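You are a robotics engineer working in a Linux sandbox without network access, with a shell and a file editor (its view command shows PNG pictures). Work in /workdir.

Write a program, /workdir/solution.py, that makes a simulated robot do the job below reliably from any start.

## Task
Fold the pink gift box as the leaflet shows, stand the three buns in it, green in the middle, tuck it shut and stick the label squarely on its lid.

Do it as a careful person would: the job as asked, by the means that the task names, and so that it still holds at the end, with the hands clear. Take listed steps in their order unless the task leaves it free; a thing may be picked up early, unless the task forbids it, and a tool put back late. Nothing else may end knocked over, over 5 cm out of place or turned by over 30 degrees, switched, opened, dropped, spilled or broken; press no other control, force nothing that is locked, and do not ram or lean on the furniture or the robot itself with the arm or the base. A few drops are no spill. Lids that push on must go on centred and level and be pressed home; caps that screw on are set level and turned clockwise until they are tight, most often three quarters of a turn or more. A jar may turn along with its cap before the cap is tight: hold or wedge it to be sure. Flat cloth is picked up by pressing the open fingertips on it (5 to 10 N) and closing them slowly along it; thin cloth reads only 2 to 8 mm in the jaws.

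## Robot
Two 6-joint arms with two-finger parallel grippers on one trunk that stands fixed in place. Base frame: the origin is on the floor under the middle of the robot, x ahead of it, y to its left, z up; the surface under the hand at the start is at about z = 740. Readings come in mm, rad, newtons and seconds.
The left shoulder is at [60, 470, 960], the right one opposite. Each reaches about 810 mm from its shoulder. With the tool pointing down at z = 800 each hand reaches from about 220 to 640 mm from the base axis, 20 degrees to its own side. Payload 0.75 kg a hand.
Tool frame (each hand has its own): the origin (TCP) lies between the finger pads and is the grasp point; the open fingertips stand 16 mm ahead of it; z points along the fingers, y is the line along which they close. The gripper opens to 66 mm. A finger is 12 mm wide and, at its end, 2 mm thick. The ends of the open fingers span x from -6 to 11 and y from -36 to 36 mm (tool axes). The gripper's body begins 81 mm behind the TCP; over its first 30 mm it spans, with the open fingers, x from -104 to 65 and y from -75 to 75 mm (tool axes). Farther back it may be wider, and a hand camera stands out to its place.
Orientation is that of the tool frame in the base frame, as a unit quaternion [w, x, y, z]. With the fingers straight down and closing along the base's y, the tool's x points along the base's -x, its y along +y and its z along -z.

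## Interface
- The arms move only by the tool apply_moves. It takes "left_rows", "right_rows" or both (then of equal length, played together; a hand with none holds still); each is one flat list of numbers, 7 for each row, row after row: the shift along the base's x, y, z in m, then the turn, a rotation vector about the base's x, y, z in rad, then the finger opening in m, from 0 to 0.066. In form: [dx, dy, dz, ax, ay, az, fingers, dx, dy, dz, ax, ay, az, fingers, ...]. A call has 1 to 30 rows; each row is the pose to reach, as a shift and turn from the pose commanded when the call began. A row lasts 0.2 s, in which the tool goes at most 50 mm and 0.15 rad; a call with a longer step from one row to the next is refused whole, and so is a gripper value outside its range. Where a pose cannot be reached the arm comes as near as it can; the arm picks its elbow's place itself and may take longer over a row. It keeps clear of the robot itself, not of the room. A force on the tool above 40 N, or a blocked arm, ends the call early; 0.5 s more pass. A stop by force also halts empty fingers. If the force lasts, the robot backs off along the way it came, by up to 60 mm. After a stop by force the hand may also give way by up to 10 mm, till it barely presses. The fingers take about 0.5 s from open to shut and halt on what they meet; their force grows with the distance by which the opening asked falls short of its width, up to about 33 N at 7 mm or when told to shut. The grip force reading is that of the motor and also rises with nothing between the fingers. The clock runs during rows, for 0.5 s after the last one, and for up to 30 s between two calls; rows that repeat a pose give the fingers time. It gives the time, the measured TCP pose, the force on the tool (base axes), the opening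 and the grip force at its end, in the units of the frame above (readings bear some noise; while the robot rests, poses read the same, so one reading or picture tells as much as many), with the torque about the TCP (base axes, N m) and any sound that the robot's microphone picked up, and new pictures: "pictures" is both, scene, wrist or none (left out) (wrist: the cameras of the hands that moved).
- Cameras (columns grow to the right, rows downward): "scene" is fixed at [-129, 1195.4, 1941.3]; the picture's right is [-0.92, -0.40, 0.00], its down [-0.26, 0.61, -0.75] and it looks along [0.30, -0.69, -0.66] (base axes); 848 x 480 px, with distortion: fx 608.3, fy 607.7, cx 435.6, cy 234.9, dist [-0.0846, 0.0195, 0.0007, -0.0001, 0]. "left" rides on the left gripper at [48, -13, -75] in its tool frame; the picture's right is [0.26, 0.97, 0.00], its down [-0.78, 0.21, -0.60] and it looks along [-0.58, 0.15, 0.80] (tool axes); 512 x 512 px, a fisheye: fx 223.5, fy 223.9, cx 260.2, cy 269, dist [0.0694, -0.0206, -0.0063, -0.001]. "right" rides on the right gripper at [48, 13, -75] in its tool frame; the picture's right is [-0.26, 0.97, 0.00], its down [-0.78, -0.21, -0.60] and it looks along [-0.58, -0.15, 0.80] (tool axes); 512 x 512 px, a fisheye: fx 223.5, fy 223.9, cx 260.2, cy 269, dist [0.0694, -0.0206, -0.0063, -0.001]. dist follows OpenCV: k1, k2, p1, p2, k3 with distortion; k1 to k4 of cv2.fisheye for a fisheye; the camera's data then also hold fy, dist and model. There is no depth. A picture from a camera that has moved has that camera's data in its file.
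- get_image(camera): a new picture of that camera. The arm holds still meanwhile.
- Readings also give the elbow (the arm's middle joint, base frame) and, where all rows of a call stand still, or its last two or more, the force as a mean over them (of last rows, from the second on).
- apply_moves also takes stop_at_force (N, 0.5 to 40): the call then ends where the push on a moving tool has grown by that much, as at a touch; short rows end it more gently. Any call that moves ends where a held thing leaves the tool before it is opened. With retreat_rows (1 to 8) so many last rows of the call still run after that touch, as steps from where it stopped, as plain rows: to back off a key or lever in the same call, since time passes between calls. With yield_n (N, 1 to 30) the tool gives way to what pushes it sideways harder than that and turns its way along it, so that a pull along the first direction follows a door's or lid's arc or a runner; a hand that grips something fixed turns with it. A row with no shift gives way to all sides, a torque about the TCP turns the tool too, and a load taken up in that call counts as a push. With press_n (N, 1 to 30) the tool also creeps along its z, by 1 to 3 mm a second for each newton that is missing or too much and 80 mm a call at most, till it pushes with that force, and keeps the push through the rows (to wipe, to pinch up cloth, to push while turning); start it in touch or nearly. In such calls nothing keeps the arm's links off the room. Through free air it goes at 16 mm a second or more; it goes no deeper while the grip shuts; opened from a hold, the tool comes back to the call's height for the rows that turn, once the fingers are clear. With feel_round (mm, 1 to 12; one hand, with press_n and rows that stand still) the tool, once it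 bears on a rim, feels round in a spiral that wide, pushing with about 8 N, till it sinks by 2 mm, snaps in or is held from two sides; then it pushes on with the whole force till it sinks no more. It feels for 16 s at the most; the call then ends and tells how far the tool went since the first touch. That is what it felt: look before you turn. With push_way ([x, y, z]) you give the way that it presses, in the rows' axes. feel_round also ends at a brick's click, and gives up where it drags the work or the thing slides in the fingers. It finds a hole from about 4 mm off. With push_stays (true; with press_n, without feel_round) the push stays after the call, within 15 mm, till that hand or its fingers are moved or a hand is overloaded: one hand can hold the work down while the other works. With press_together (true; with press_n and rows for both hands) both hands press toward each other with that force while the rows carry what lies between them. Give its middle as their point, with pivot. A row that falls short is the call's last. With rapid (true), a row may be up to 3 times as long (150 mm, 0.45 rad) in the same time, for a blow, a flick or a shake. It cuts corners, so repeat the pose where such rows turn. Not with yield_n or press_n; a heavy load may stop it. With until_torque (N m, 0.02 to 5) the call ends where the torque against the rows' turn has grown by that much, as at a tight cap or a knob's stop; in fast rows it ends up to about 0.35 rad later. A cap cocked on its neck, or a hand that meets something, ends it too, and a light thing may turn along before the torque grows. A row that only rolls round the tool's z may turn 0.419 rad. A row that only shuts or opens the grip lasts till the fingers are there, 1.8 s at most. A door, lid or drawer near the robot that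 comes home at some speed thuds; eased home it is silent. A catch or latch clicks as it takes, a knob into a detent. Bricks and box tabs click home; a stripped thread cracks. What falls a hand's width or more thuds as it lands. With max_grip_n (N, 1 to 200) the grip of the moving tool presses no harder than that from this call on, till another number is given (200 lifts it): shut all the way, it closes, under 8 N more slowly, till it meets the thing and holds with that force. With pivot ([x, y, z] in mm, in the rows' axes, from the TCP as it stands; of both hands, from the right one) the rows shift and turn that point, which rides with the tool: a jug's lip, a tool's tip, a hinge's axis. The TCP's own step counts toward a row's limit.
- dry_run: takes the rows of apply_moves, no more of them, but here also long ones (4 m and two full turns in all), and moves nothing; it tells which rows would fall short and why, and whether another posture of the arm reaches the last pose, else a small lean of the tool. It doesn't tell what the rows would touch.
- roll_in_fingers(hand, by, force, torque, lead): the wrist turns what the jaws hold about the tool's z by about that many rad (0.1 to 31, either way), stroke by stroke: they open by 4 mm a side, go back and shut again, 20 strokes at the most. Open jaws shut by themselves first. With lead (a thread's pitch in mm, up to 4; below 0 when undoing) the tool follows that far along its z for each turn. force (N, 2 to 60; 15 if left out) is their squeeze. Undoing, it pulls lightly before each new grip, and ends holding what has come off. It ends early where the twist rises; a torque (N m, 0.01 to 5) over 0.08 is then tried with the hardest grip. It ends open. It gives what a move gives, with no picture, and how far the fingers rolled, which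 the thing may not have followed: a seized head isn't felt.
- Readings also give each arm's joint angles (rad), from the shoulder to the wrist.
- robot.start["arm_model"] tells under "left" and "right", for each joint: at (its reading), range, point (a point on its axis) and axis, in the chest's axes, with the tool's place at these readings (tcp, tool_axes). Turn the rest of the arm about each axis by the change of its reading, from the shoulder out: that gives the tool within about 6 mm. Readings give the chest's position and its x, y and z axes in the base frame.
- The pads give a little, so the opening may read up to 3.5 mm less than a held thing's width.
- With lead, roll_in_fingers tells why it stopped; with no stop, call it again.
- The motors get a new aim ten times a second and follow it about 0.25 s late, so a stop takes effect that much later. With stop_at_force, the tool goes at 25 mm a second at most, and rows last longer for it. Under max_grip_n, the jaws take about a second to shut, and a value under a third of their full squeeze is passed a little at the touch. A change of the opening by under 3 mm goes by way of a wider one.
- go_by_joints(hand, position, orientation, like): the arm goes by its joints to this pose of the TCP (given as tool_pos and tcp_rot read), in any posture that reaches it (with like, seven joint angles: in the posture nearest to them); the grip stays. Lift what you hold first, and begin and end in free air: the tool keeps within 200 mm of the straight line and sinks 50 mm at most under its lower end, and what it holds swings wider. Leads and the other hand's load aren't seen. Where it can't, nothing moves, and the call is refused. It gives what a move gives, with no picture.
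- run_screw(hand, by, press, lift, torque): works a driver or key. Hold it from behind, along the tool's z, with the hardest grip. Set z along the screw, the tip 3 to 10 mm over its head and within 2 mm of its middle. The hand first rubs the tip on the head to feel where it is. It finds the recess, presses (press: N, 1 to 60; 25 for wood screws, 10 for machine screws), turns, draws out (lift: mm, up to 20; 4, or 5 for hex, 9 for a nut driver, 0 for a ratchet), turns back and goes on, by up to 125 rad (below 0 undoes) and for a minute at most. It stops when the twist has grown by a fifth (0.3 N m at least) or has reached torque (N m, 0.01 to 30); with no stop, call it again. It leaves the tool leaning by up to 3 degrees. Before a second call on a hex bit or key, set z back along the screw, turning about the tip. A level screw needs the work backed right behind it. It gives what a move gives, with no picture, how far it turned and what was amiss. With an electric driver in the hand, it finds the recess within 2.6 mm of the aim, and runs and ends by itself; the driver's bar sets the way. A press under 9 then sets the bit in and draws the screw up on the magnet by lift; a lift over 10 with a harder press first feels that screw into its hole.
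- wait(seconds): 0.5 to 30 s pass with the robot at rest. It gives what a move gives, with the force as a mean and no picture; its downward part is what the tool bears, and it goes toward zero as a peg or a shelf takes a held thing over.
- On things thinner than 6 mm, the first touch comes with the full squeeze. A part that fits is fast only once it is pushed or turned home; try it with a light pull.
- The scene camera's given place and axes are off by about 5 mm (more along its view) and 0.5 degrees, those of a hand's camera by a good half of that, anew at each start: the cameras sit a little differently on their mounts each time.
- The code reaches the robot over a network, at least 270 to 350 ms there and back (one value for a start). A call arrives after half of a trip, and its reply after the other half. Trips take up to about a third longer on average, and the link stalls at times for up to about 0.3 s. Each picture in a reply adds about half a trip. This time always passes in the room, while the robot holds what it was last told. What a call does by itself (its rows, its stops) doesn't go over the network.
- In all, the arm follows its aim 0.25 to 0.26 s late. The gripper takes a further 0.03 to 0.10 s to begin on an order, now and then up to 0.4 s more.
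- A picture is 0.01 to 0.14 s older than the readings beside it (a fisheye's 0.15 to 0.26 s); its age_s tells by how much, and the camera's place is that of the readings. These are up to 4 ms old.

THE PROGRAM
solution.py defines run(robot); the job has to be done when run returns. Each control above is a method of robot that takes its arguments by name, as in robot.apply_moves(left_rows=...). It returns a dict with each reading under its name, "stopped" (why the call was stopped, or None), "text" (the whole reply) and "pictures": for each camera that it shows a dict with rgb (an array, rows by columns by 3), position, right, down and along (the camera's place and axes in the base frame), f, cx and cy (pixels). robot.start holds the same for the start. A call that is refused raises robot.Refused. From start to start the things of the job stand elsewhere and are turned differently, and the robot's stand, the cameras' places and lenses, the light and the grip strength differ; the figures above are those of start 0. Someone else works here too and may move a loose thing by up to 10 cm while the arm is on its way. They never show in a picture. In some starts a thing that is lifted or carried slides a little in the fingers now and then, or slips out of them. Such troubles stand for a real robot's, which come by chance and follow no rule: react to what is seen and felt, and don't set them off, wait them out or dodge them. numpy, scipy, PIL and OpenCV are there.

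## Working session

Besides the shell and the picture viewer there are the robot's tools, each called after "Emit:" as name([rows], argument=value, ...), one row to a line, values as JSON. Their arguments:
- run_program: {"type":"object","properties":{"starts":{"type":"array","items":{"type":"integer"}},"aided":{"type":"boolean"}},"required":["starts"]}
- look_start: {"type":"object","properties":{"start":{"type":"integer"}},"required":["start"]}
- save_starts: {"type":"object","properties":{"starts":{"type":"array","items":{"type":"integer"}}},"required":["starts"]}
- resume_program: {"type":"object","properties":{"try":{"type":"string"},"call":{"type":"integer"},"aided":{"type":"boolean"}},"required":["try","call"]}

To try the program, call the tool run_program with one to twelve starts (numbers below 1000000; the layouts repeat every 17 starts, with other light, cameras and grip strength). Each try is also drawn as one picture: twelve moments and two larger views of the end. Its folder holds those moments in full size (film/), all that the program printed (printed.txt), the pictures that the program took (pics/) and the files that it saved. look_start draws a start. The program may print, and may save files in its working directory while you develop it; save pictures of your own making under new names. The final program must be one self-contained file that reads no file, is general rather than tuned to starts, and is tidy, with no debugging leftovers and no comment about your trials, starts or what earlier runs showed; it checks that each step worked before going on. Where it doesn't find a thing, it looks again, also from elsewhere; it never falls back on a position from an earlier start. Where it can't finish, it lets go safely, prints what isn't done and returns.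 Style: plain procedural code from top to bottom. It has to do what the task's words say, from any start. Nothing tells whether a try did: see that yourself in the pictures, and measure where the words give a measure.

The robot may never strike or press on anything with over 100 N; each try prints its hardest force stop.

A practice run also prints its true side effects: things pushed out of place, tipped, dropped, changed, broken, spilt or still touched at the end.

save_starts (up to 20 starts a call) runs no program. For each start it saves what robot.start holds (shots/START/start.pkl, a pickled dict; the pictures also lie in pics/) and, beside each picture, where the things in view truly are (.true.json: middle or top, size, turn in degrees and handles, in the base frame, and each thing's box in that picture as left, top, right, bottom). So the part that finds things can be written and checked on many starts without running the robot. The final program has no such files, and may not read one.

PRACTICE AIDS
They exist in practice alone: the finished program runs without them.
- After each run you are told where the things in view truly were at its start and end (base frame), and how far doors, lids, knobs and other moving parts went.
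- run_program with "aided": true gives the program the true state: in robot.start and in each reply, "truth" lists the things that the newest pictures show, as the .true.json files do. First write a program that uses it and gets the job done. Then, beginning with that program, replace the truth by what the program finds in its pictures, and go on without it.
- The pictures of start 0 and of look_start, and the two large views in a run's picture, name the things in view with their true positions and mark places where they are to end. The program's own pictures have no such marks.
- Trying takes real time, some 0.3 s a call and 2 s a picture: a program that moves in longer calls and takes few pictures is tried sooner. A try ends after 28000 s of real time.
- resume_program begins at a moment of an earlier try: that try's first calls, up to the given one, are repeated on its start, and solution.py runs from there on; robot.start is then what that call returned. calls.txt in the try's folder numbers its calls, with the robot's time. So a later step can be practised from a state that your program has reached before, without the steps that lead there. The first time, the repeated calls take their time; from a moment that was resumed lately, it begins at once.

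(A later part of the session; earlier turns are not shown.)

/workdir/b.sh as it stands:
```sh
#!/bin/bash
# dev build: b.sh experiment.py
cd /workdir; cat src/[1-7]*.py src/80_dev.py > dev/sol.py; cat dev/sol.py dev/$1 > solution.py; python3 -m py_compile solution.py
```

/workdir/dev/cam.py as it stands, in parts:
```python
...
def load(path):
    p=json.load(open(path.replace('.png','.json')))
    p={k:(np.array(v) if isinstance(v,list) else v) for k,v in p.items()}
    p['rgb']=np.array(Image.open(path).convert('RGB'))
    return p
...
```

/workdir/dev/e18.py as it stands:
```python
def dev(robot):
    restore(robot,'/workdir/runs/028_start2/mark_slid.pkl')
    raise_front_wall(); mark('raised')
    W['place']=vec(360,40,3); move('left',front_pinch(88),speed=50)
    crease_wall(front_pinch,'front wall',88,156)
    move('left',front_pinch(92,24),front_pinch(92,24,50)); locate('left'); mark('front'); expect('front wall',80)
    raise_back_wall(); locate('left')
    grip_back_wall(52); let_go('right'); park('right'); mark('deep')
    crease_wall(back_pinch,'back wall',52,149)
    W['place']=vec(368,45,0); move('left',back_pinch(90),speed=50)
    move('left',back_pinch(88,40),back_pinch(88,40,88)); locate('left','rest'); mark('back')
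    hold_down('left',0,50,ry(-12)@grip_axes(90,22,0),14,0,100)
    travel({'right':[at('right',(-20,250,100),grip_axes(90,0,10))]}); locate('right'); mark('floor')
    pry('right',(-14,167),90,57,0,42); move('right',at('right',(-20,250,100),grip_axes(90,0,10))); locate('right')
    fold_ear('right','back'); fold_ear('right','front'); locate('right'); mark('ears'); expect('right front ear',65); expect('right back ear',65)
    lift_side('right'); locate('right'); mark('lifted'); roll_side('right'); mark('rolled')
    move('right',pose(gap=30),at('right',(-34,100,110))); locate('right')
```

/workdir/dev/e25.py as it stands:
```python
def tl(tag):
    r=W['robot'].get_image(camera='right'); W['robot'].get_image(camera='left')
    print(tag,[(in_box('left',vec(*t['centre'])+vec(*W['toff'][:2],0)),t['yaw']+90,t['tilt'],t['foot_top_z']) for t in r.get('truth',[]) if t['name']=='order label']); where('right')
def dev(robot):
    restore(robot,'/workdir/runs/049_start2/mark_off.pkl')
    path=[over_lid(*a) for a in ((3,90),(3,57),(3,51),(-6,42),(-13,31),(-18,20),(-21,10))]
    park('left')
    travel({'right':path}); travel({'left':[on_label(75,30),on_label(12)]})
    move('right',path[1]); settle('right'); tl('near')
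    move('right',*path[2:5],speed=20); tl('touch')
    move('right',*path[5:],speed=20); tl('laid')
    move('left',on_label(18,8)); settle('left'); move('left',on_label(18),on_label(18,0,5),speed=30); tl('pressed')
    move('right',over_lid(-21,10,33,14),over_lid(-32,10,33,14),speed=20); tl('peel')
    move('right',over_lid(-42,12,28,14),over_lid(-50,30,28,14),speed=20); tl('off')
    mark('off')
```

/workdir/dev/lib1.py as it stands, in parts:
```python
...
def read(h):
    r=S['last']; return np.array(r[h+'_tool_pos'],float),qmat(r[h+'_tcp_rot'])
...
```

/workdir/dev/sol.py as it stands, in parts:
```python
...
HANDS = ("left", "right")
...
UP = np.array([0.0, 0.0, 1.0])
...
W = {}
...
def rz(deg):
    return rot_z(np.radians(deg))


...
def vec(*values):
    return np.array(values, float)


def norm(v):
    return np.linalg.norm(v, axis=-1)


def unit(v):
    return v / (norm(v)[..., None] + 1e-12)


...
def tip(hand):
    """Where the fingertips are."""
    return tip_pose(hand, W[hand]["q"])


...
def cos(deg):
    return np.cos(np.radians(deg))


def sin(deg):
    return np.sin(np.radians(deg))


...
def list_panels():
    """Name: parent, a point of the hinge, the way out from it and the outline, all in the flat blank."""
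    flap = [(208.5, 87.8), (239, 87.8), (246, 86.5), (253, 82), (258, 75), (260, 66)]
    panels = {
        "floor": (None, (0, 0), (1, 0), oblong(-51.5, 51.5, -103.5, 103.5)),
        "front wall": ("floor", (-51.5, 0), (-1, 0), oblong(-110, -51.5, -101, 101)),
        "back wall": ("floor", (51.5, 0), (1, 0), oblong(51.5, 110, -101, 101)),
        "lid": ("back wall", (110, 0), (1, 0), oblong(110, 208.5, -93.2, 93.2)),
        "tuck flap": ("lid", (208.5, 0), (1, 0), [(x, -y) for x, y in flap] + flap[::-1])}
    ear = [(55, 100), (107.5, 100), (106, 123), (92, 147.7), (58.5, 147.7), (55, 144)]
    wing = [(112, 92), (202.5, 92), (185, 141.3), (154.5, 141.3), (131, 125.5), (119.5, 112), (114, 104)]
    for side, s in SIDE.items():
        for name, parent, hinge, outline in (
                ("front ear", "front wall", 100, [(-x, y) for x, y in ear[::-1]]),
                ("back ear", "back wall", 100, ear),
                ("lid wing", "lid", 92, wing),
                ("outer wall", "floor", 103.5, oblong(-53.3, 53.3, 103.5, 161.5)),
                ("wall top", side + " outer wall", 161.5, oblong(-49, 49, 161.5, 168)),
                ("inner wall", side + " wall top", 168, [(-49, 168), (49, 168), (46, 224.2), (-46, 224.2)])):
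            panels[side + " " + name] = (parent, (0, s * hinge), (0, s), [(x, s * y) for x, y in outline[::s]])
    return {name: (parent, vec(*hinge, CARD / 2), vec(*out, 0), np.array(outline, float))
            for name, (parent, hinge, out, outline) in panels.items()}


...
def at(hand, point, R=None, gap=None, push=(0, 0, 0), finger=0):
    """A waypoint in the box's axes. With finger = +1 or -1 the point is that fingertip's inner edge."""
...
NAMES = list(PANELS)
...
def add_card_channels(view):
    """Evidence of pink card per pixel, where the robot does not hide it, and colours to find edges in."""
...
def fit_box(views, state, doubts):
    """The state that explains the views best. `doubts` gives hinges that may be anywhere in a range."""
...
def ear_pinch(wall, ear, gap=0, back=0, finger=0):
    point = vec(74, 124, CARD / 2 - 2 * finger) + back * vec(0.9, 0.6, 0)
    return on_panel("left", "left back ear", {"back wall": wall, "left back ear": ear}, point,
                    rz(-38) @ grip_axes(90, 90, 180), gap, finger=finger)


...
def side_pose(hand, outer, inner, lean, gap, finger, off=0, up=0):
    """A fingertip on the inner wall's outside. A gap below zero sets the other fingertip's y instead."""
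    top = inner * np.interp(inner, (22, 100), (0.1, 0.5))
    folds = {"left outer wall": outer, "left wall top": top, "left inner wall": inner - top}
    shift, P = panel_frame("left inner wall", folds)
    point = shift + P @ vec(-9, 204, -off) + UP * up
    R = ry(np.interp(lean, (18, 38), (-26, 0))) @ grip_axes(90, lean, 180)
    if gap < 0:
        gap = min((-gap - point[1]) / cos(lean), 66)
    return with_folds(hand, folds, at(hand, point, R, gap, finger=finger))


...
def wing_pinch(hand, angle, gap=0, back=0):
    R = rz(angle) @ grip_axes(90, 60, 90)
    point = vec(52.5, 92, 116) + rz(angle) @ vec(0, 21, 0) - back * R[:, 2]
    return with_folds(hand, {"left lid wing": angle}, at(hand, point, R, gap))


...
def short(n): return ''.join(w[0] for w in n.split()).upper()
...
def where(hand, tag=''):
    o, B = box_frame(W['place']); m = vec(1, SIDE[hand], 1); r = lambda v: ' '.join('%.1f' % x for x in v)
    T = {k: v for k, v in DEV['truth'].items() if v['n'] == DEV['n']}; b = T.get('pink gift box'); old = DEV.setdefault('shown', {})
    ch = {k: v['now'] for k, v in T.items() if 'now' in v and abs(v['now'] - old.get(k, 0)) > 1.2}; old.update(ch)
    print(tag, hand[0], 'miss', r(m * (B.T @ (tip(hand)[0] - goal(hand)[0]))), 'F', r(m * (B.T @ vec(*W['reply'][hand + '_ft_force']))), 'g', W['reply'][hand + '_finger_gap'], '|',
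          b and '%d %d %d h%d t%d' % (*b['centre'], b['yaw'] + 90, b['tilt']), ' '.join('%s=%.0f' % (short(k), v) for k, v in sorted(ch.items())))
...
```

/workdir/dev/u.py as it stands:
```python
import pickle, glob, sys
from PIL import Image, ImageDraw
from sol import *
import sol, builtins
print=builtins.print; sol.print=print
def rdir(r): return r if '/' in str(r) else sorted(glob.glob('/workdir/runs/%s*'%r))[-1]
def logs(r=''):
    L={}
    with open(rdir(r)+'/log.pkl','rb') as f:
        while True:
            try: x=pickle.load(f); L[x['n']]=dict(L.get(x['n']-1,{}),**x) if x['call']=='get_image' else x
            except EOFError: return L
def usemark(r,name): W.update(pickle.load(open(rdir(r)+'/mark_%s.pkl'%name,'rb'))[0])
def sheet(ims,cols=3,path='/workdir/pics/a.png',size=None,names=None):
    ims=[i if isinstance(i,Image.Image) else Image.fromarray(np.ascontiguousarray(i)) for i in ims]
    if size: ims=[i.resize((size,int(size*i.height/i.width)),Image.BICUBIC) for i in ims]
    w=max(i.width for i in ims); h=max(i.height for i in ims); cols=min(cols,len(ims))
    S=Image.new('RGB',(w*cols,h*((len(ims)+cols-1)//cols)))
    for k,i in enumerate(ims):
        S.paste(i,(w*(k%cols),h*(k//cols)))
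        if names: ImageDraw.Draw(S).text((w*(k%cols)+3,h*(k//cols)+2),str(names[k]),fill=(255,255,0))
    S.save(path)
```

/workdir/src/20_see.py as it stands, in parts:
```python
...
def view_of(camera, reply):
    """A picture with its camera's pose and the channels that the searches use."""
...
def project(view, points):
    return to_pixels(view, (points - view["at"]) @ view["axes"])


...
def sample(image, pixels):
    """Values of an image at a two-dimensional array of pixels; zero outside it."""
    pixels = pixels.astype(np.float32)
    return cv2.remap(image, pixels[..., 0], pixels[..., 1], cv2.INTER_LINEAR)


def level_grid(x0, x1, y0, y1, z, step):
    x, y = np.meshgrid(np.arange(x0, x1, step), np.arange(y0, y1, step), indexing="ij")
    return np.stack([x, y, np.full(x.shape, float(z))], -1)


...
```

```bash
cd /workdir/dev && cat > tv2.py <<'E'
from u import *
import time
D=pickle.load(open('set.pkl','rb'))
T={21:{'front wall':(-3,60)},33:{'front wall':(-3,60)},20:{'front wall':(-3,60)},22:{'front wall':(40,110)},25:{'back wall':(10,90)},24:{'left back ear':(-3,50)},23:{'left back ear':(-3,50)},26:{'back wall':(40,110)},27:{'right inner wall':(-3,50)},28:{'right inner wall':(-3,50)},35:{'right inner wall':(-3,50)},53:{'left inner wall':(-3,50)},
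36:{'right front ear':(0,120),'right back ear':(0,120)},29:{'right front ear':(0,120),'right back ear':(0,120)},54:{'left front ear':(0,120),'left back ear':(0,120)},37:{'right outer wall':(0,95),'right inner wall':(0,100)},30:{'right outer wall':(0,95),'right inner wall':(0,100)},55:{'left outer wall':(0,95),'left inner wall':(0,100)},38:{'right outer wall':(0,95),'right inner wall':(0,100)},74:{'tuck flap':(0,110)},96:{'tuck flap':(0,110)},97:{'left lid wing':(0,120),'right lid wing':(0,120)},101:{'left lid wing':(0,120)},102:{'lid':(0,95)},88:{'lid':(0,95)}}
for i,doubts in T.items():
    d=D[i]; W.update(d['W']); v=add_card_channels(view_of(d['cam'],d['reply']))
    x0=np.r_[d['place'],[d['folds'].get(k,0) for k in NAMES[1:]]]; rng=np.random.default_rng(i)
    W['fixed']={k for k in NAMES for h in HANDS if k.startswith(h) and 'lid' not in k and d['folds'].get(h+' wall top',0)>85}
    st=x0+rng.normal(size=len(x0))*np.r_[3,3,1.5,np.where((x0[3:]>3)&[k not in W['fixed'] for k in NAMES[1:]],2,0)]
    K=[NAMES.index(k)+2 for k in doubts]; st[K]+=rng.choice([-18,18],len(K))
    t=time.time(); x,sg,q=fit_box([v],st,doubts)
    print(i,'q%.2f'%q,(x-x0)[:3],' '.join('%s %.0f->%.0f (%.1f)'%(short(NAMES[k-2]),x0[k],x[k],sg[k]) for k in K),'%.1fs'%(time.time()-t))
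E
python3 tv2.py
```

```text
21 q0.83 [ 0.2 -1.1 -0.6] FW 18->17 (2.5) 0.3s
33 q0.83 [-0.2 -1.2 -0.1] FW 18->17 (2.7) 0.3s
20 q0.84 [-0.2  0.1 -0.3] FW 0->-1 (1.7) 0.3s
22 q0.80 [-2.7  1.2 -0.8] FW 84->92 (0.6) 0.3s
25 q0.68 [ 2.9  1.6 -0.8] BW 41->41 (1.4) 0.4s
24 q0.76 [ 0.2  0.4 -0.3] LBE 14->13 (3.0) 0.3s
23 q0.76 [ 3.3  0.1 -0. ] LBE 0->-5 (5.5) 0.3s
26 q0.75 [ 0.   1.7 -0.5] BW 80->79 (1.1) 0.4s
27 q0.83 [ 2.  -1.6 -0.8] RIW -0->0 (6.9) 0.3s
28 q0.82 [ 2.1 -1.5 -0.5] RIW 19->21 (5.2) 0.2s
35 q0.80 [ 1.3 -1.  -0.2] RIW 19->20 (4.3) 0.2s
53 q0.76 [ 0.5  0.3 -0.5] LIW 17->17 (6.4) 0.2s
36 q0.77 [ 1.1 -1.3 -0.2] RFE 82->83 (3.7) RBE 78->79 (1.8) 1.7s
29 q0.88 [ 1.7 -0.2 -0.4] RFE 5->4 (1.5) RBE 79->81 (2.3) 1.5s
54 q0.77 [-2.   0.9 -1.3] LFE 86->90 (4.8) LBE 82->84 (2.8) 1.4s
37 q0.71 [ 0.7  0.1 -0.4] ROW 51->51 (1.0) RIW 25->23 (3.0) 1.5s
30 q0.84 [ 0.5 -0.2 -0.1] ROW 0->-3 (6.4) RIW 24->29 (4.6) 1.3s
55 q0.67 [ 1.  -0.4  0. ] LOW 90->48 (1.1) LIW 23->20 (3.1) 1.4s
38 q0.81 [-0.4  0.7 -0.2] ROW 52->52 (1.2) RIW 57->59 (3.2) 1.4s
74 q0.77 [-0.   0.9  0.3] TF 0->1 (4.4) 0.4s
96 q0.81 [ 3.4  2.3 -0.2] TF 49->48 (1.7) 0.4s
97 q0.77 [ 1.  -1.9 -0.5] LLW 48->61 (1.4) RLW 48->78 (12.2) 1.7s
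101 q0.87 [ 1.3 -0.3  0.3] LLW 86->85 (10.0) 0.5s
102 q0.86 [ 0.6 -0.6 -0.4] L 91->82 (2.0) 0.4s
88 q0.77 [-1.9 -0.9 -0.4] L 77->77 (2.5) 0.4s
```

```bash
cd /workdir && grep -n "slide(" dev/e1[3-7].py; grep -h "" runs/028_start2/log.txt | head -40 | cut -c1-150; grep -h "" runs/033_start2/log.txt | cut -c1-150;  grep -h "" runs/035_start2/log.txt | cut -c1-150; grep -h "" runs/037_start2/log.txt | cut -c1-150; ls runs/033_start2 runs/035_start2
```

```text
[13]  l miss 0.6 0.8 -0.2 F -0.2 -0.5 -1.8 g 66.0 | 370 22 742 h10 t0 
[18]  l miss 1.6 1.4 -0.8 F -0.5 0.3 -1.8 g 66.0 | 376 33 742 h1 t0 
[18] MARK slid call 18 t 58.9 real 27
[21]  l miss 1.2 0.9 -0.1 F -0.6 0.9 -0.4 g 66.0 | 377 34 741 h1 t0 
[25] pried l miss 2.8 1.9 0.6 F -7.3 11.7 24.7 g 57.0 | 377 34 741 h1 t0 FW=46
[27]  l miss 0.4 -0.6 -0.9 F 3.7 -4.0 -0.8 g 66.0 | 377 34 741 h1 t0 FW=18
[29] touch l miss 3.6 1.1 -0.6 F -6.0 2.1 3.4 g 62.8 | 377 34 741 h1 t0 
[30] raised l miss 0.3 1.9 -3.2 F -7.5 5.0 0.0 g 62.8 | 378 34 741 h0 t0 FW=86
[31] shut l miss 9.1 3.1 -0.3 F 1.8 -2.9 0.0 g 3.5 | 385 32 741 h-4 t0 FW=83
[32] pinched l miss 3.6 -0.8 -0.4 F 6.7 -5.7 -0.1 g 3.0 | 381 33 741 h-2 t0 FW=86
[34] MARK raised call 34 t 96.6 real 72
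[37] over l miss -1.6 -4.4 8.9 F -6.3 6.3 16.1 g 3.5 | 367 38 741 h4 t0 FW=139 LFE=-4 RFE=-4
[41]  l miss 0.4 -0.8 0.5 F 2.9 -3.2 -1.7 g 24.4 | 362 43 742 h4 t0 FW=84 LFE=-1 RFE=-1
[41] MARK front call 41 t 116.6 real 97
[44]  l miss 0.3 -1.2 0.9 F 0.4 0.2 0.4 g 24.4 | 362 43 742 h4 t0 RWT=1
[48] pried l miss -1.1 -2.3 0.6 F -4.4 3.2 20.9 g 47.1 | 362 43 742 h3 t0 LBE=38
[50]  l miss 0.0 -0.8 -0.3 F 4.9 -5.9 -2.4 g 60.7 | 363 43 742 h3 t0 LBE=14
[54] up l miss -0.8 -2.4 2.3 F 1.7 0.9 1.8 g 2.3 | 361 43 742 h4 t0 BW=95 LBE=-6 RBE=1
[56]  l miss -0.2 -0.3 -1.3 F -0.4 -0.3 -2.5 g 49.9 | 361 43 742 h4 t0 BW=41 LBE=8 RLW=1
[59] deep l miss -0.7 -1.1 -0.4 F 2.5 -1.1 1.9 g 2.3 | 361 43 742 h4 t0 BW=52 LBE=6 LLW=1
[61] MARK deep call 61 t 182.4 real 211
[63] over l miss 7.5 -1.0 6.2 F 0.6 1.6 13.0 g 4.6 | 358 43 741 h3 t0 BW=136 LBE=-2 LLW=-2 LWT=1
[68] rest l miss 2.0 -1.1 -1.2 F 4.3 -0.8 -3.1 g 40.2 | 368 45 742 h0 t0 BW=80 LBE=3
[68] MARK back call 68 t 203.7 real 257
[72]  r miss -0.3 1.4 -0.5 F -3.8 2.6 -0.5 g 66.0 | 369 45 741 h0 t0 
[72] MARK floor call 72 t 218.9 real 283
[76] pried r miss -1.3 -1.3 0.3 F -8.6 10.1 21.9 g 55.2 | 369 45 741 h0 t0 RBE=-1 RIW=46
[79]  r miss 0.5 -0.5 1.3 F 2.5 -2.8 -1.8 g 66.0 | 369 46 741 h0 t0 RIW=19
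[81] ear r miss 4.9 2.4 1.5 F 1.3 0.4 1.8 g 0.0 | 368 46 741 h0 t0 BW=79 RBE=137
[85] ear r miss -5.4 -0.2 -1.2 F -0.9 2.5 2.7 g 0.0 | 385 55 742 h11 t0 BW=76 FW=100 RBE=79 RFE=15
[88]  r miss 0.4 -0.9 -0.4 F 3.1 -1.7 -2.6 g 0.0 | 385 55 741 h11 t0 FW=84 RFE=5
[88] MARK ears call 88 t 267.5 real 378
[91] lifted r miss 0.7 0.2 0.3 F -3.3 3.5 0.9 g 43.5 | 385 55 741 h11 t0 FW=78
[93]  r miss -0.1 0.2 -3.4 F -0.4 -0.1 -2.2 g 43.5 | 385 55 741 h11 t0 RIW=24
[93] MARK lifted call 93 t 283.8 real 414
[95] 140 r miss -0.2 0.2 -0.4 F -2.6 4.6 1.6 g 32.4 | 385 55 741 h11 t0 RWT=5
[96] 168 r miss -0.3 -0.8 0.7 F 0.9 -2.2 1.1 g 17.5 | 385 55 741 h11 t0 
[97] pinched r miss -1.5 0.1 -1.4 F 3.0 -5.8 -2.9 g 0.0 | 385 55 741 h11 t0 
[97] MARK rolled call 97 t 293.6 real 431
[99]  r miss 1.1 0.5 -0.1 F 3.9 -3.7 -1.0 g 29.9 | 385 55 741 h11 t0 
[103] deep l miss -0.7 -0.1 -0.7 F -2.2 1.2 0.5 g 2.3 | 369 46 741 h0 t0 BW=68 FW=84 LBE=4 RFE=82 RIW=25
[105]  r miss 0.3 -0.7 1.9 F 0.0 -0.1 0.2 g 0.0 | 367 48 741 h0 t0 BW=90
[105] MARK held call 105 t 317.4 real 50
[107] 140 r miss 2.1 -0.3 2.9 F -0.9 4.7 2.9 g 33.8 | 367 48 741 h0 t0 FW=82 RBE=89 RFE=89 RIW=54 ROW=88 RWT=82
[108] apply_moves {'stopped': 'stopped in row 3 (right hand): the held thing left the tool; the commanded pose is now the measured one', 'stopped in r
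[108] play:239 < move:277 < roll_side:907 < dev:1003 < run:949 Trouble('the arm stopped: stopped in row 3 (right hand): the held thing left the tool; 
[108] real 76
[107] 140 r miss 2.7 -0.3 3.8 F -1.4 4.1 2.9 g 33.4 | 367 48 741 h0 t0 BW=90 FW=82 LBE=4 RBE=89 RFE=89 RIW=56 ROW=88 RWT=79
[108] 168 r miss 3.4 -1.7 3.9 F 1.8 -2.9 6.4 g 18.6 | 368 49 741 h0 t0 RIW=77 ROW=89 RWT=87
[109] 15 r miss 3.4 -1.9 5.2 F 0.7 1.0 8.1 g 17.7 | 368 49 741 h0 t0 RIW=79
[110] 12 r miss 3.1 -2.8 5.7 F 0.9 -2.6 0.3 g 15.9 | 368 49 741 h0 t0 RIW=88 RWT=80
[111] 10 r miss 3.4 -2.9 5.7 F 3.0 -4.1 1.1 g 13.8 | 368 49 741 h0 t0 RIW=98 RWT=73
[112] 8 r miss 3.7 -1.0 5.5 F 1.4 -4.5 1.9 g 9.0 | 368 49 741 h0 t0 RIW=108 RWT=72
[113] 0 r miss 3.7 -0.9 5.6 F 1.5 -2.5 0.0 g 8.5 | 368 49 741 h0 t0 
[113] MARK rolled call 113 t 336.6 real 64
[115] 4 r miss 3.2 -0.4 5.5 F 1.0 -1.0 2.1 g 8.5 | 368 48 741 h0 t0 
[116] 8 r miss 3.2 -0.2 5.4 F 1.7 -2.9 8.2 g 8.5 | 368 48 741 h0 t0 
[117] 14 r miss 3.2 -0.1 5.3 F 1.6 -3.7 13.6 g 8.5 | 368 48 741 h0 t0 
[120]  r miss 0.7 1.3 -0.5 F 0.8 -0.3 -2.5 g 30.4 | 368 48 742 h0 t0 RIW=107
[122]  l miss -0.2 0.8 0.8 F 3.6 -0.3 -3.0 g 40.2 | 368 48 741 h0 t0 
[123]  r miss -0.3 1.1 -0.5 F -0.8 0.4 -1.0 g 30.4 | 368 48 741 h0 t0 
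[123] MARK locked call 123 t 348.9 real 94
[123] real 94
[136]  r miss 0.2 0.3 -1.1 F -0.9 0.5 -2.4 g 29.7 | 369 -45 741 h0 t0 BW=89 FW=84 RBE=89 RFE=89 RIW=90 ROW=90 RWT=89
[140]  l miss -0.0 -0.3 -0.3 F -3.7 2.6 1.4 g 40.2 | 370 -44 741 h0 t0 
[140] MARK floor call 140 t 386.4 real 71
[144] pried l miss -0.7 -0.6 0.3 F -8.5 7.7 22.3 g 53.8 | 369 -45 741 h0 t0 LIW=44
[147]  l miss 1.3 0.1 0.9 F 3.4 -3.0 -0.6 g 65.5 | 369 -46 741 h0 t0 LIW=17
[149] ear l miss 1.0 0.3 1.1 F 0.5 0.9 1.4 g 0.0 | 369 -46 741 h0 t0 LBE=140
[153] ear l miss -4.4 -3.2 -0.3 F -2.5 3.1 3.1 g 0.0 | 369 -46 741 h0 t0 LBE=82 LFE=146
[156]  l miss 0.4 -1.0 -1.2 F 2.3 -2.8 -3.3 g 0.0 | 369 -46 741 h0 t0 LFE=86
[156] MARK ears call 156 t 436.5 real 180
[159] lifted l miss 1.0 0.3 2.6 F -2.8 5.7 2.3 g 30.1 | 369 -46 741 h0 t0 LBE=90 LFE=90 LIW=44 LOW=90 LWT=41
[161]  l miss 0.0 -1.4 0.8 F 0.6 -0.9 -2.6 g 44.2 | 369 -46 741 h0 t0 LIW=23 LWT=20
[161] MARK lifted call 161 t 454.9 real 222
[163] 140 l miss 2.8 -2.2 5.2 F -1.7 3.7 2.1 g 33.1 | 369 -46 741 h0 t0 LIW=44 LOW=88 LWT=89
[164] 168 l miss 4.5 -3.2 10.5 F 0.1 1.2 11.1 g 18.2 | 369 -47 741 h0 t0 LFE=92 LIW=70 LOW=90 LWT=91
[165] pinched l miss 4.4 -5.1 8.0 F 1.9 -4.4 1.6 g 16.8 | 369 -47 741 h0 t0 LFE=89 LIW=76 LOW=89 LWT=89
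[167]  l miss -0.2 -0.8 -0.6 F -0.4 -0.5 -3.1 g 26.5 | 369 -47 741 h0 t0 LFE=86 LIW=42 LOW=51 LWT=50
[167] MARK rolled call 167 t 469.1 real 255
[169] tab l miss -0.6 0.2 0.1 F -0.4 -0.7 14.6 g 0.0 | 369 -47 741 h0 t0 LBE=82 LIW=58 LOW=32 LWT=68
[171]  l miss -0.2 -0.9 -1.5 F -0.5 -0.1 -1.7 g 30.1 | 369 -47 741 h0 t0 LIW=42 LWT=49
[173]  r miss 1.0 0.0 -1.8 F -1.3 0.7 -2.4 g 0.0 | 369 -47 741 h0 t0 LOW=35
[173] MARK tray call 173 t 478.9 real 277
[173] real 277
runs/033_start2:
calls.txt
film
film.png
log.pkl
log.txt
mark_held.pkl
pics
printed.txt
solution.py

runs/035_start2:
calls.txt
film
film.png
log.pkl
log.txt
mark_locked.pkl
mark_rolled.pkl
pics
printed.txt
solution.py
```

```bash
cd /workdir && for r in 028 031 033; do sed -n '/^def dev/,$p' runs/${r}_start2/solution.py; done; sed -n '/^def on_wall/,/^def swing/p;/^def front_pinch/,/^def swing/p' runs/028_start2/solution.py | head -30; grep -h "" runs/031_start2/log.txt | cut -c1-150
```

```text
def dev(robot):
    restore(robot,'/workdir/runs/025_start2/mark_cal.pkl'); tlocate(); W['folds']={}
    for k in range(2): slide(vec(374,35,0)); locate('left')
    mark('slid')
    raise_front_wall(); mark('raised')
    W['place']=vec(360,40,3); move('left',front_pinch(88),speed=50)
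    crease_wall(front_pinch,'front wall',88,156)
    move('left',front_pinch(92,24),front_pinch(92,24,50)); locate('left'); mark('front')
    raise_back_wall(); locate('left')
    grip_back_wall(52); let_go('right'); park('right'); mark('deep')
    crease_wall(back_pinch,'back wall',52,149)
    W['place']=vec(368,45,0); move('left',back_pinch(90),speed=50)
    move('left',back_pinch(88,40),back_pinch(88,40,88)); locate('left','rest'); mark('back')
    hold_down('left',0,50,ry(-12)@grip_axes(90,22,0),14,0,100)
    travel({'right':[at('right',(-20,250,100),grip_axes(90,0,10))]}); locate('right'); mark('floor')
    pry('right',(-14,167),90,57,0,42); move('right',at('right',(-20,250,100),grip_axes(90,0,10))); locate('right')
    fold_ear('right','back'); fold_ear('right','front'); locate('right'); mark('ears')
    lift_side('right'); locate('right'); mark('lifted'); roll_side('right'); mark('rolled')
    move('right',pose(gap=30),at('right',(-34,100,110))); locate('right')
def dev(robot):
    resume(robot,'028',79); W['folds'].update({'front wall':84,'back wall':80,'right inner wall':19}); locate('right')
    fold_ear('right','back'); fold_ear('right','front'); locate('right'); mark('ears'); expect('right front ear',65); expect('right back ear',65)
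    lift_side('right'); locate('right'); mark('lifted'); roll_side('right'); mark('rolled')
    move('right',pose(gap=30),at('right',(-34,100,110))); locate('right')
def dev(robot):
    resume(robot,'032',101); tlocate()
    grip_back_wall(W['folds']['back wall'])
    move('left',back_pinch(80),back_pinch(91),dict(back_pinch(91),push=-6*UP)); W['folds']['back wall']=90; locate('right'); mark('held')
    roll_side('right'); mark('rolled')
    move('right',pose(gap=30),at('right',(-34,100,110))); locate('right')
def on_wall(hand, wall, angle, point, R, gap, most):
    """A waypoint on a long wall. Beyond the angle `most` the hand turns no further, to stay off the table."""
    shift, P = panel_frame(wall, {wall: angle})
    push = -UP * np.interp(angle, (110, 140), (0, 3.5))
    return with_folds(hand, {wall: angle}, at(hand, shift + P @ point, panel_frame(wall, {wall: min(angle, most)})[1] @ R, gap, push))  # DEV
    return at(hand, shift + P @ point, panel_frame(wall, {wall: min(angle, most)})[1] @ R, gap, push)


def front_pinch(angle, gap=0, back=0):
def front_pinch(angle, gap=0, back=0):
    R = rz(-24) @ grip_axes(180, 90, 90)
    R = rz(-24) @ grip_axes(180, 90, 90)
    return on_wall("left", "front wall", angle, vec(-91, 42, CARD / 2) - back * R[:, 2], R, gap, 134)
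    return on_wall("left", "front wall", angle, vec(-91, 42, CARD / 2) - back * R[:, 2], R, gap, 134)




def back_pinch(angle, gap=0, back=0):
def back_pinch(angle, gap=0, back=0):
    R = rz(-37) @ grip_axes(90, 90, 180)
    R = rz(-37) @ grip_axes(90, 90, 180)
    return on_wall("left", "back wall", angle, vec(100 + 0.7 * back, 91 + 0.75 * back, CARD / 2), R, gap, 126)
    return on_wall("left", "back wall", angle, vec(100 + 0.7 * back, 91 + 0.75 * back, CARD / 2), R, gap, 126)




def swing(pinch, start, end, **options):
def swing(pinch, start, end, **options):
[80]  r miss -0.1 -0.5 1.1 F 2.7 -3.5 -1.9 g 66.0 | 369 46 741 h0 t0 BW=80 FW=83 LBE=3 RIW=19
[82] ear r miss 2.2 1.3 0.6 F 0.9 0.2 2.0 g 0.0 | 368 46 741 h0 t0 BW=67 RBE=134 RLW=1
[86] ear r miss -4.2 -1.6 -0.5 F -1.4 4.0 2.6 g 0.0 | 368 46 741 h0 t0 FW=76 RBE=78 RFE=139
[89]  r miss -0.9 -0.7 0.8 F 2.2 -3.3 -3.2 g 0.0 | 368 46 741 h0 t0 RFE=82
[89] MARK ears call 89 t 270.0 real 80
[92] lifted r miss 0.8 -0.5 2.7 F -2.8 5.4 3.8 g 43.7 | 368 46 741 h1 t0 RBE=100 RFE=107 RIW=49 ROW=94 RWT=30
[94]  r miss 0.1 0.5 -2.1 F -0.4 0.4 -3.3 g 43.5 | 368 46 741 h1 t0 RFE=82 RIW=25 ROW=51 RWT=14
[94] MARK lifted call 94 t 288.2 real 121
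[96] 140 r miss 2.6 -1.4 4.8 F -2.3 5.5 4.1 g 31.5 | 368 46 741 h1 t0 RBE=92 RFE=92 RIW=75 ROW=89 RWT=62
[97] 168 r miss 2.2 -3.5 10.8 F -4.1 2.9 16.4 g 20.5 | 368 46 741 h1 t0 RIW=101 ROW=90 RWT=55
[98] pinched r miss 2.1 -4.2 9.8 F 1.7 -1.7 4.4 g 17.0 | 368 46 741 h1 t0 RBE=89 RFE=89 RIW=110 ROW=89 RWT=52
[98] MARK rolled call 98 t 298.1 real 142
[100]  r miss 0.6 1.1 -0.4 F -0.0 0.6 -2.3 g 29.9 | 368 46 741 h0 t0 RBE=78 RFE=82 RIW=57 ROW=52 RWT=30
[100] real 149
```

```bash
cd /workdir && cat > src/37_spots.py <<'E'


# ---------------------------------------------------------------- seeing buns and the label

def plane_grid(origin, axes, half_u, half_v, step):
    u, v = np.meshgrid(*[np.arange(-half, half + step / 2, step) for half in (half_u, half_v)], indexing="ij")
    return origin + u[..., None] * axes[:, 0] + v[..., None] * axes[:, 1]


def find_spots(view, colour, radius, grid):
    """Round patches of a colour on a plane, the best first: their scores and their middles."""
    red, green, blue = cv2.split(view["smooth"])
    if colour == "purple":
        mask = (blue > 1.2 * green + 3) & (blue > 1.06 * red) & (view["pink"] > 0.07)
    else:
        mask = (blue < 0.5 * green - 5) & (red > 0.7 * green) & (red < 1.1 * green)
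    mask = sample(mask.astype(np.float32), project(view, grid))
    step = norm(grid[1, 0] - grid[0, 0])
    reach = int(1.5 * radius / step) * step
    far = norm(plane_grid(np.zeros(3), np.eye(3), reach, reach, step)) / radius
    inside, round_it = far < 0.95, (far > 1.25) & (far < 1.5)
    scores = cv2.filter2D(mask, -1, np.float32(inside / inside.sum() - round_it / round_it.sum()), borderType=cv2.BORDER_CONSTANT)
    spots = []
    while scores.max() > 0.45:
        p = grid[np.unravel_index(scores.argmax(), scores.shape)]
        for _ in range(3):
            weight = mask * (norm(grid - p) < 1.3 * radius)
            p = np.tensordot(weight, grid) / weight.sum()
        spots.append((scores.max(), p))
        scores[norm(grid - p) < 2 * radius] = 0
    return spots


def find_label(view, origin, axes, half):
    """The label's middle and its turn (degrees) in a plane, from its purple disc and its outline; or None."""
    spots = find_spots(view, "purple", 10, plane_grid(origin, axes, half, half, 1))
    sides = [(u, 25 * s, 0, s) for u in range(-32, 33, 4) for s in (1, -1)]
    sides += [(35 * s, v, s, 0) for v in range(-22, 23, 4) for s in (1, -1)]
    points, outs = np.array(sides)[:, :2], np.array(sides)[:, 2:]
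    white = np.log(view["smooth"][..., 1] + 20) - 8 * np.abs(view["pink"])

    def contrast(middle, turned, width):
        flat = (axes @ rz(turned))[:, :2].T
        inner, outer = sample(white, project(view, middle + np.array([points - width * outs, points + width * outs]) @ flat))
        return np.mean(np.clip(inner - outer, -0.2, 0.9))

    for _, disc in spots[:3]:
        turned = max(range(-180, 180, 2), key=lambda a: contrast(disc - axes @ rz(a)[:, 0] * 21, a, 2.5))
        middle = disc - axes @ rz(turned)[:, 0] * 21
        for step in (1.5, 1, 0.6, 0.4, 0.25):
            tries = [(middle + axes @ vec(u, v, 0) * step, turned + 1.5 * a * step)
                     for u in (0, -1, 1) for v in (0, -1, 1) for a in (0, -1, 1)]
            middle, turned = max(tries, key=lambda x: contrast(*x, 0.4 + step))
        if contrast(middle, turned, 2) > 0.35:
            return middle, turned
    return None
E
./b.sh e25.py; cd dev; python3 - <<'E'
from u import *
for run,ns in (('046',(186,203,218,225,239,245,251,257)),('028',(13,21,44,50))):
  L=logs(run)
  for n in ns:
    x=L[n]; W.update(x['W']); c=list(x['pictures'])[0]; v=view_of(c,x)
    T=[vec(*t['centre'])[:2]+W['toff'][:2] for t in x['truth'] if 'bun' in t['name']]; o=[]
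    for col in ('purple','green'):
        for sc,p in find_spots(v,col,19,level_grid(170,720,-200,560,765+3*(run=='046'),1.5)):
            t=min(T,key=lambda t:norm(t-p[:2])); d=p-v['at']; h=unit(d[:2]); o.append('%s %.2f tan%.1f r%.1f t%.1f'%(col[0],sc,norm(d[:2])/-d[2],(p[:2]-t)@h,(p[:2]-t)@(h[1],-h[0])))
    print(n,' | '.join(o))
L=logs('048')
for n in (284,289,292):
    x=L[n]; W.update(x['W']); print(find_label(view_of('right',x),vec(420,-360,815.4),np.eye(3),200))
L=logs('050'); x=L[312]; W.update(x['W']); p,R=tip('right'); A=np.c_[R[:,2],np.cross(R[:,1]*np.sign(R[2,1]),R[:,2]),R[:,1]*np.sign(R[2,1])]
m,a=find_label(view_of('left',x),p,A,90); print((m-p)@A,a)
for n,c in ((330,'right'),(331,'left')):
    x=L[n]; W.update(x['W']); r=find_label(view_of(c,x),at('right',(0,39,58.5))['p'],np.eye(3),90); print(r)
E
```

```text
186 p 0.81 tan2.1 r-20.5 t0.2
203 p 0.85 tan0.5 r-2.5 t-2.2 | g 0.60 tan2.9 r-30.5 t-3.7
218 p 0.93 tan0.5 r-1.8 t-2.2 | p 0.82 tan0.7 r-4.0 t0.3 | g 0.75 tan2.5 r-27.6 t-0.2
225 p 0.86 tan0.7 r-2.2 t-3.0 | p 0.82 tan0.6 r-3.7 t-0.7 | g 0.79 tan2.6 r-26.6 t2.6 | g 0.45 tan2.8 r-0.1 t2.2
239 p 0.88 tan0.7 r-1.5 t-2.6 | p 0.79 tan0.6 r-5.3 t-1.7 | g 0.99 tan0.5 r-1.9 t-0.4
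245 p 0.92 tan0.6 r-2.6 t-2.9 | p 0.61 tan1.0 r-7.5 t2.3 | g 0.97 tan0.7 r-3.6 t-1.3
251 p 0.87 tan0.6 r-2.3 t-3.1 | p 0.68 tan1.1 r-4.1 t-4.4 | g 0.95 tan0.8 r-3.7 t1.1
257 p 0.57 tan1.3 r-2.5 t-4.9 | g 0.88 tan0.9 r-7.4 t0.6
13 p 0.45 tan2.0 r-8.2 t-3.9 | g 0.86 tan1.2 r-8.4 t2.0
21 p 0.46 tan2.0 r-8.8 t-4.5 | g 0.86 tan1.2 r-8.8 t2.1
44 
50 p 0.82 tan2.4 r-15.8 t-0.1 | p 0.76 tan2.1 r-14.6 t-1.1 | g 0.81 tan1.9 r-13.7 t1.7
(array([ 519.2, -345.8,  815.4]), 2.675)
(array([ 518.9, -346.2,  815.4]), 2.675)
(array([ 518.9, -346.5,  815.4]), 2.675)
[23.9  1.2  0. ] -0.02499999999999991
(array([332.1, -41.8, 798.5]), 15.525)
None
```

```bash
cd /workdir && python3 - <<'E'
p='src/37_spots.py'; s=open(p).read()
s=s.replace('''def find_label(''','''def whiteness(view):
    return np.log(view["smooth"].min(2) + 20) - 8 * np.abs(view["pink"])


def find_buns(view, grid):
    """Colour, foot and plainness of each bun whose case has its rim in the grid's plane."""
    ring = np.array([(cos(a), sin(a), 0) for a in range(0, 360, 6)])
    white, buns = whiteness(view), []
    for colour in ("purple", "green"):
        for _, middle in find_spots(view, colour, 19, grid):
            tries = plane_grid(middle, np.eye(3), 8, 8, 1).reshape(-1, 1, 3)
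            on, off = (sample(white, project(view, tries + radius * ring)) for radius in (26.3, 29.5))
            rim = np.clip(on - off, -0.3, 0.9).mean(1)
            buns.append((colour, tries[rim.argmax(), 0] - RIM * UP, rim.max()))
    return buns


def find_label(''').replace('''np.log(view["smooth"][..., 1] + 20) - 8 * np.abs(view["pink"])''','whiteness(view)').replace('def plane_grid','RIM = 20.5\n\n\ndef plane_grid')
open(p,'w').write(s)
E
./b.sh e25.py; cd dev; python3 - <<'E'
from u import *
I=[]
for run,ns in (('046',(186,203,218,225,239,245,251,257)),('028',(13,21,44,50))):
  L=logs(run)
  for n in ns:
    x=L[n]; W.update(x['W']); c=list(x['pictures'])[0]; v=view_of(c,x)
    T=[vec(*t['centre'])[:2]+W['toff'][:2] for t in x['truth'] if 'bun' in t['name']]; o=[]
    for col,p,sc in find_buns(v,level_grid(170,720,-200,560,760.5+3*(run=='046'),1.5)):
            t=min(T,key=lambda t:norm(t-p[:2])); d=p-v['at']; h=unit(d[:2]); o.append('%s %.2f tan%.1f r%.1f t%.1f'%(col[0],sc,norm(d[:2])/-d[2],(p[:2]-t)@h,(p[:2]-t)@(h[1],-h[0])))
            if n in (239,251,13):
                im=sample(np.asarray(v['rgb']),project(v,plane_grid(p+RIM*UP,np.eye(3),36,36,.4))).copy()
                for a in range(0,360,15): cv2.circle(im,(int(90+66*cos(a)),int(90+66*sin(a))),1,(255,0,0),-1)
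                I.append(im)
    print(n,' | '.join(o))
sheet(I,7)
L=logs('048')
for n in (284,289,292):
    x=L[n]; W.update(x['W']); print(find_label(view_of('right',x),vec(420,-360,815.4),np.eye(3),200))
E
```

```text
186 p 0.34 tan1.8 r-15.5 t1.1
203 p 0.75 tan0.5 r-1.4 t0.6 | g 0.03 tan2.5 r-24.9 t0.9
218 p 0.85 tan0.4 r-1.0 t0.5 | p 0.67 tan0.6 r-2.2 t-0.2 | g 0.04 tan2.1 r-23.3 t0.7
225 p 0.83 tan0.6 r-2.2 t-0.1 | p 0.79 tan0.5 r-1.7 t0.5 | g 0.07 tan2.2 r-24.3 t1.9 | g -0.02 tan2.4 r8.2 t4.0
239 p 0.84 tan0.6 r-1.4 t0.1 | p 0.79 tan0.5 r-3.1 t-0.4 | g 0.87 tan0.5 r-1.6 t-0.3
245 p 0.69 tan0.5 r-2.2 t-0.7 | p 0.35 tan0.8 r-4.8 t0.7 | g 0.60 tan0.6 r-2.4 t-0.0
251 p 0.72 tan0.5 r-2.0 t0.2 | p 0.67 tan0.9 r-3.2 t0.5 | g 0.63 tan0.7 r-2.1 t0.1
257 p 0.75 tan1.1 r-6.0 t0.3 | g 0.71 tan0.8 r-4.4 t0.4
13 p 0.04 tan1.7 r-9.2 t-1.6 | g 0.54 tan1.0 r-5.8 t1.7
21 p 0.03 tan1.7 r-9.2 t-4.2 | g 0.52 tan1.0 r-6.1 t1.7
44 
50 p 0.27 tan2.0 r-10.9 t1.4 | p 0.36 tan1.8 r-8.9 t1.9 | p 0.04 tan2.4 r33.2 t0.1 | g 0.26 tan1.6 r-8.9 t2.1
(array([ 519.4, -345.7,  815.4]), 2.875)
(array([ 518.9, -346.1,  815.4]), 2.875)
(array([ 518.9, -346.5,  815.4]), 2.675)
```

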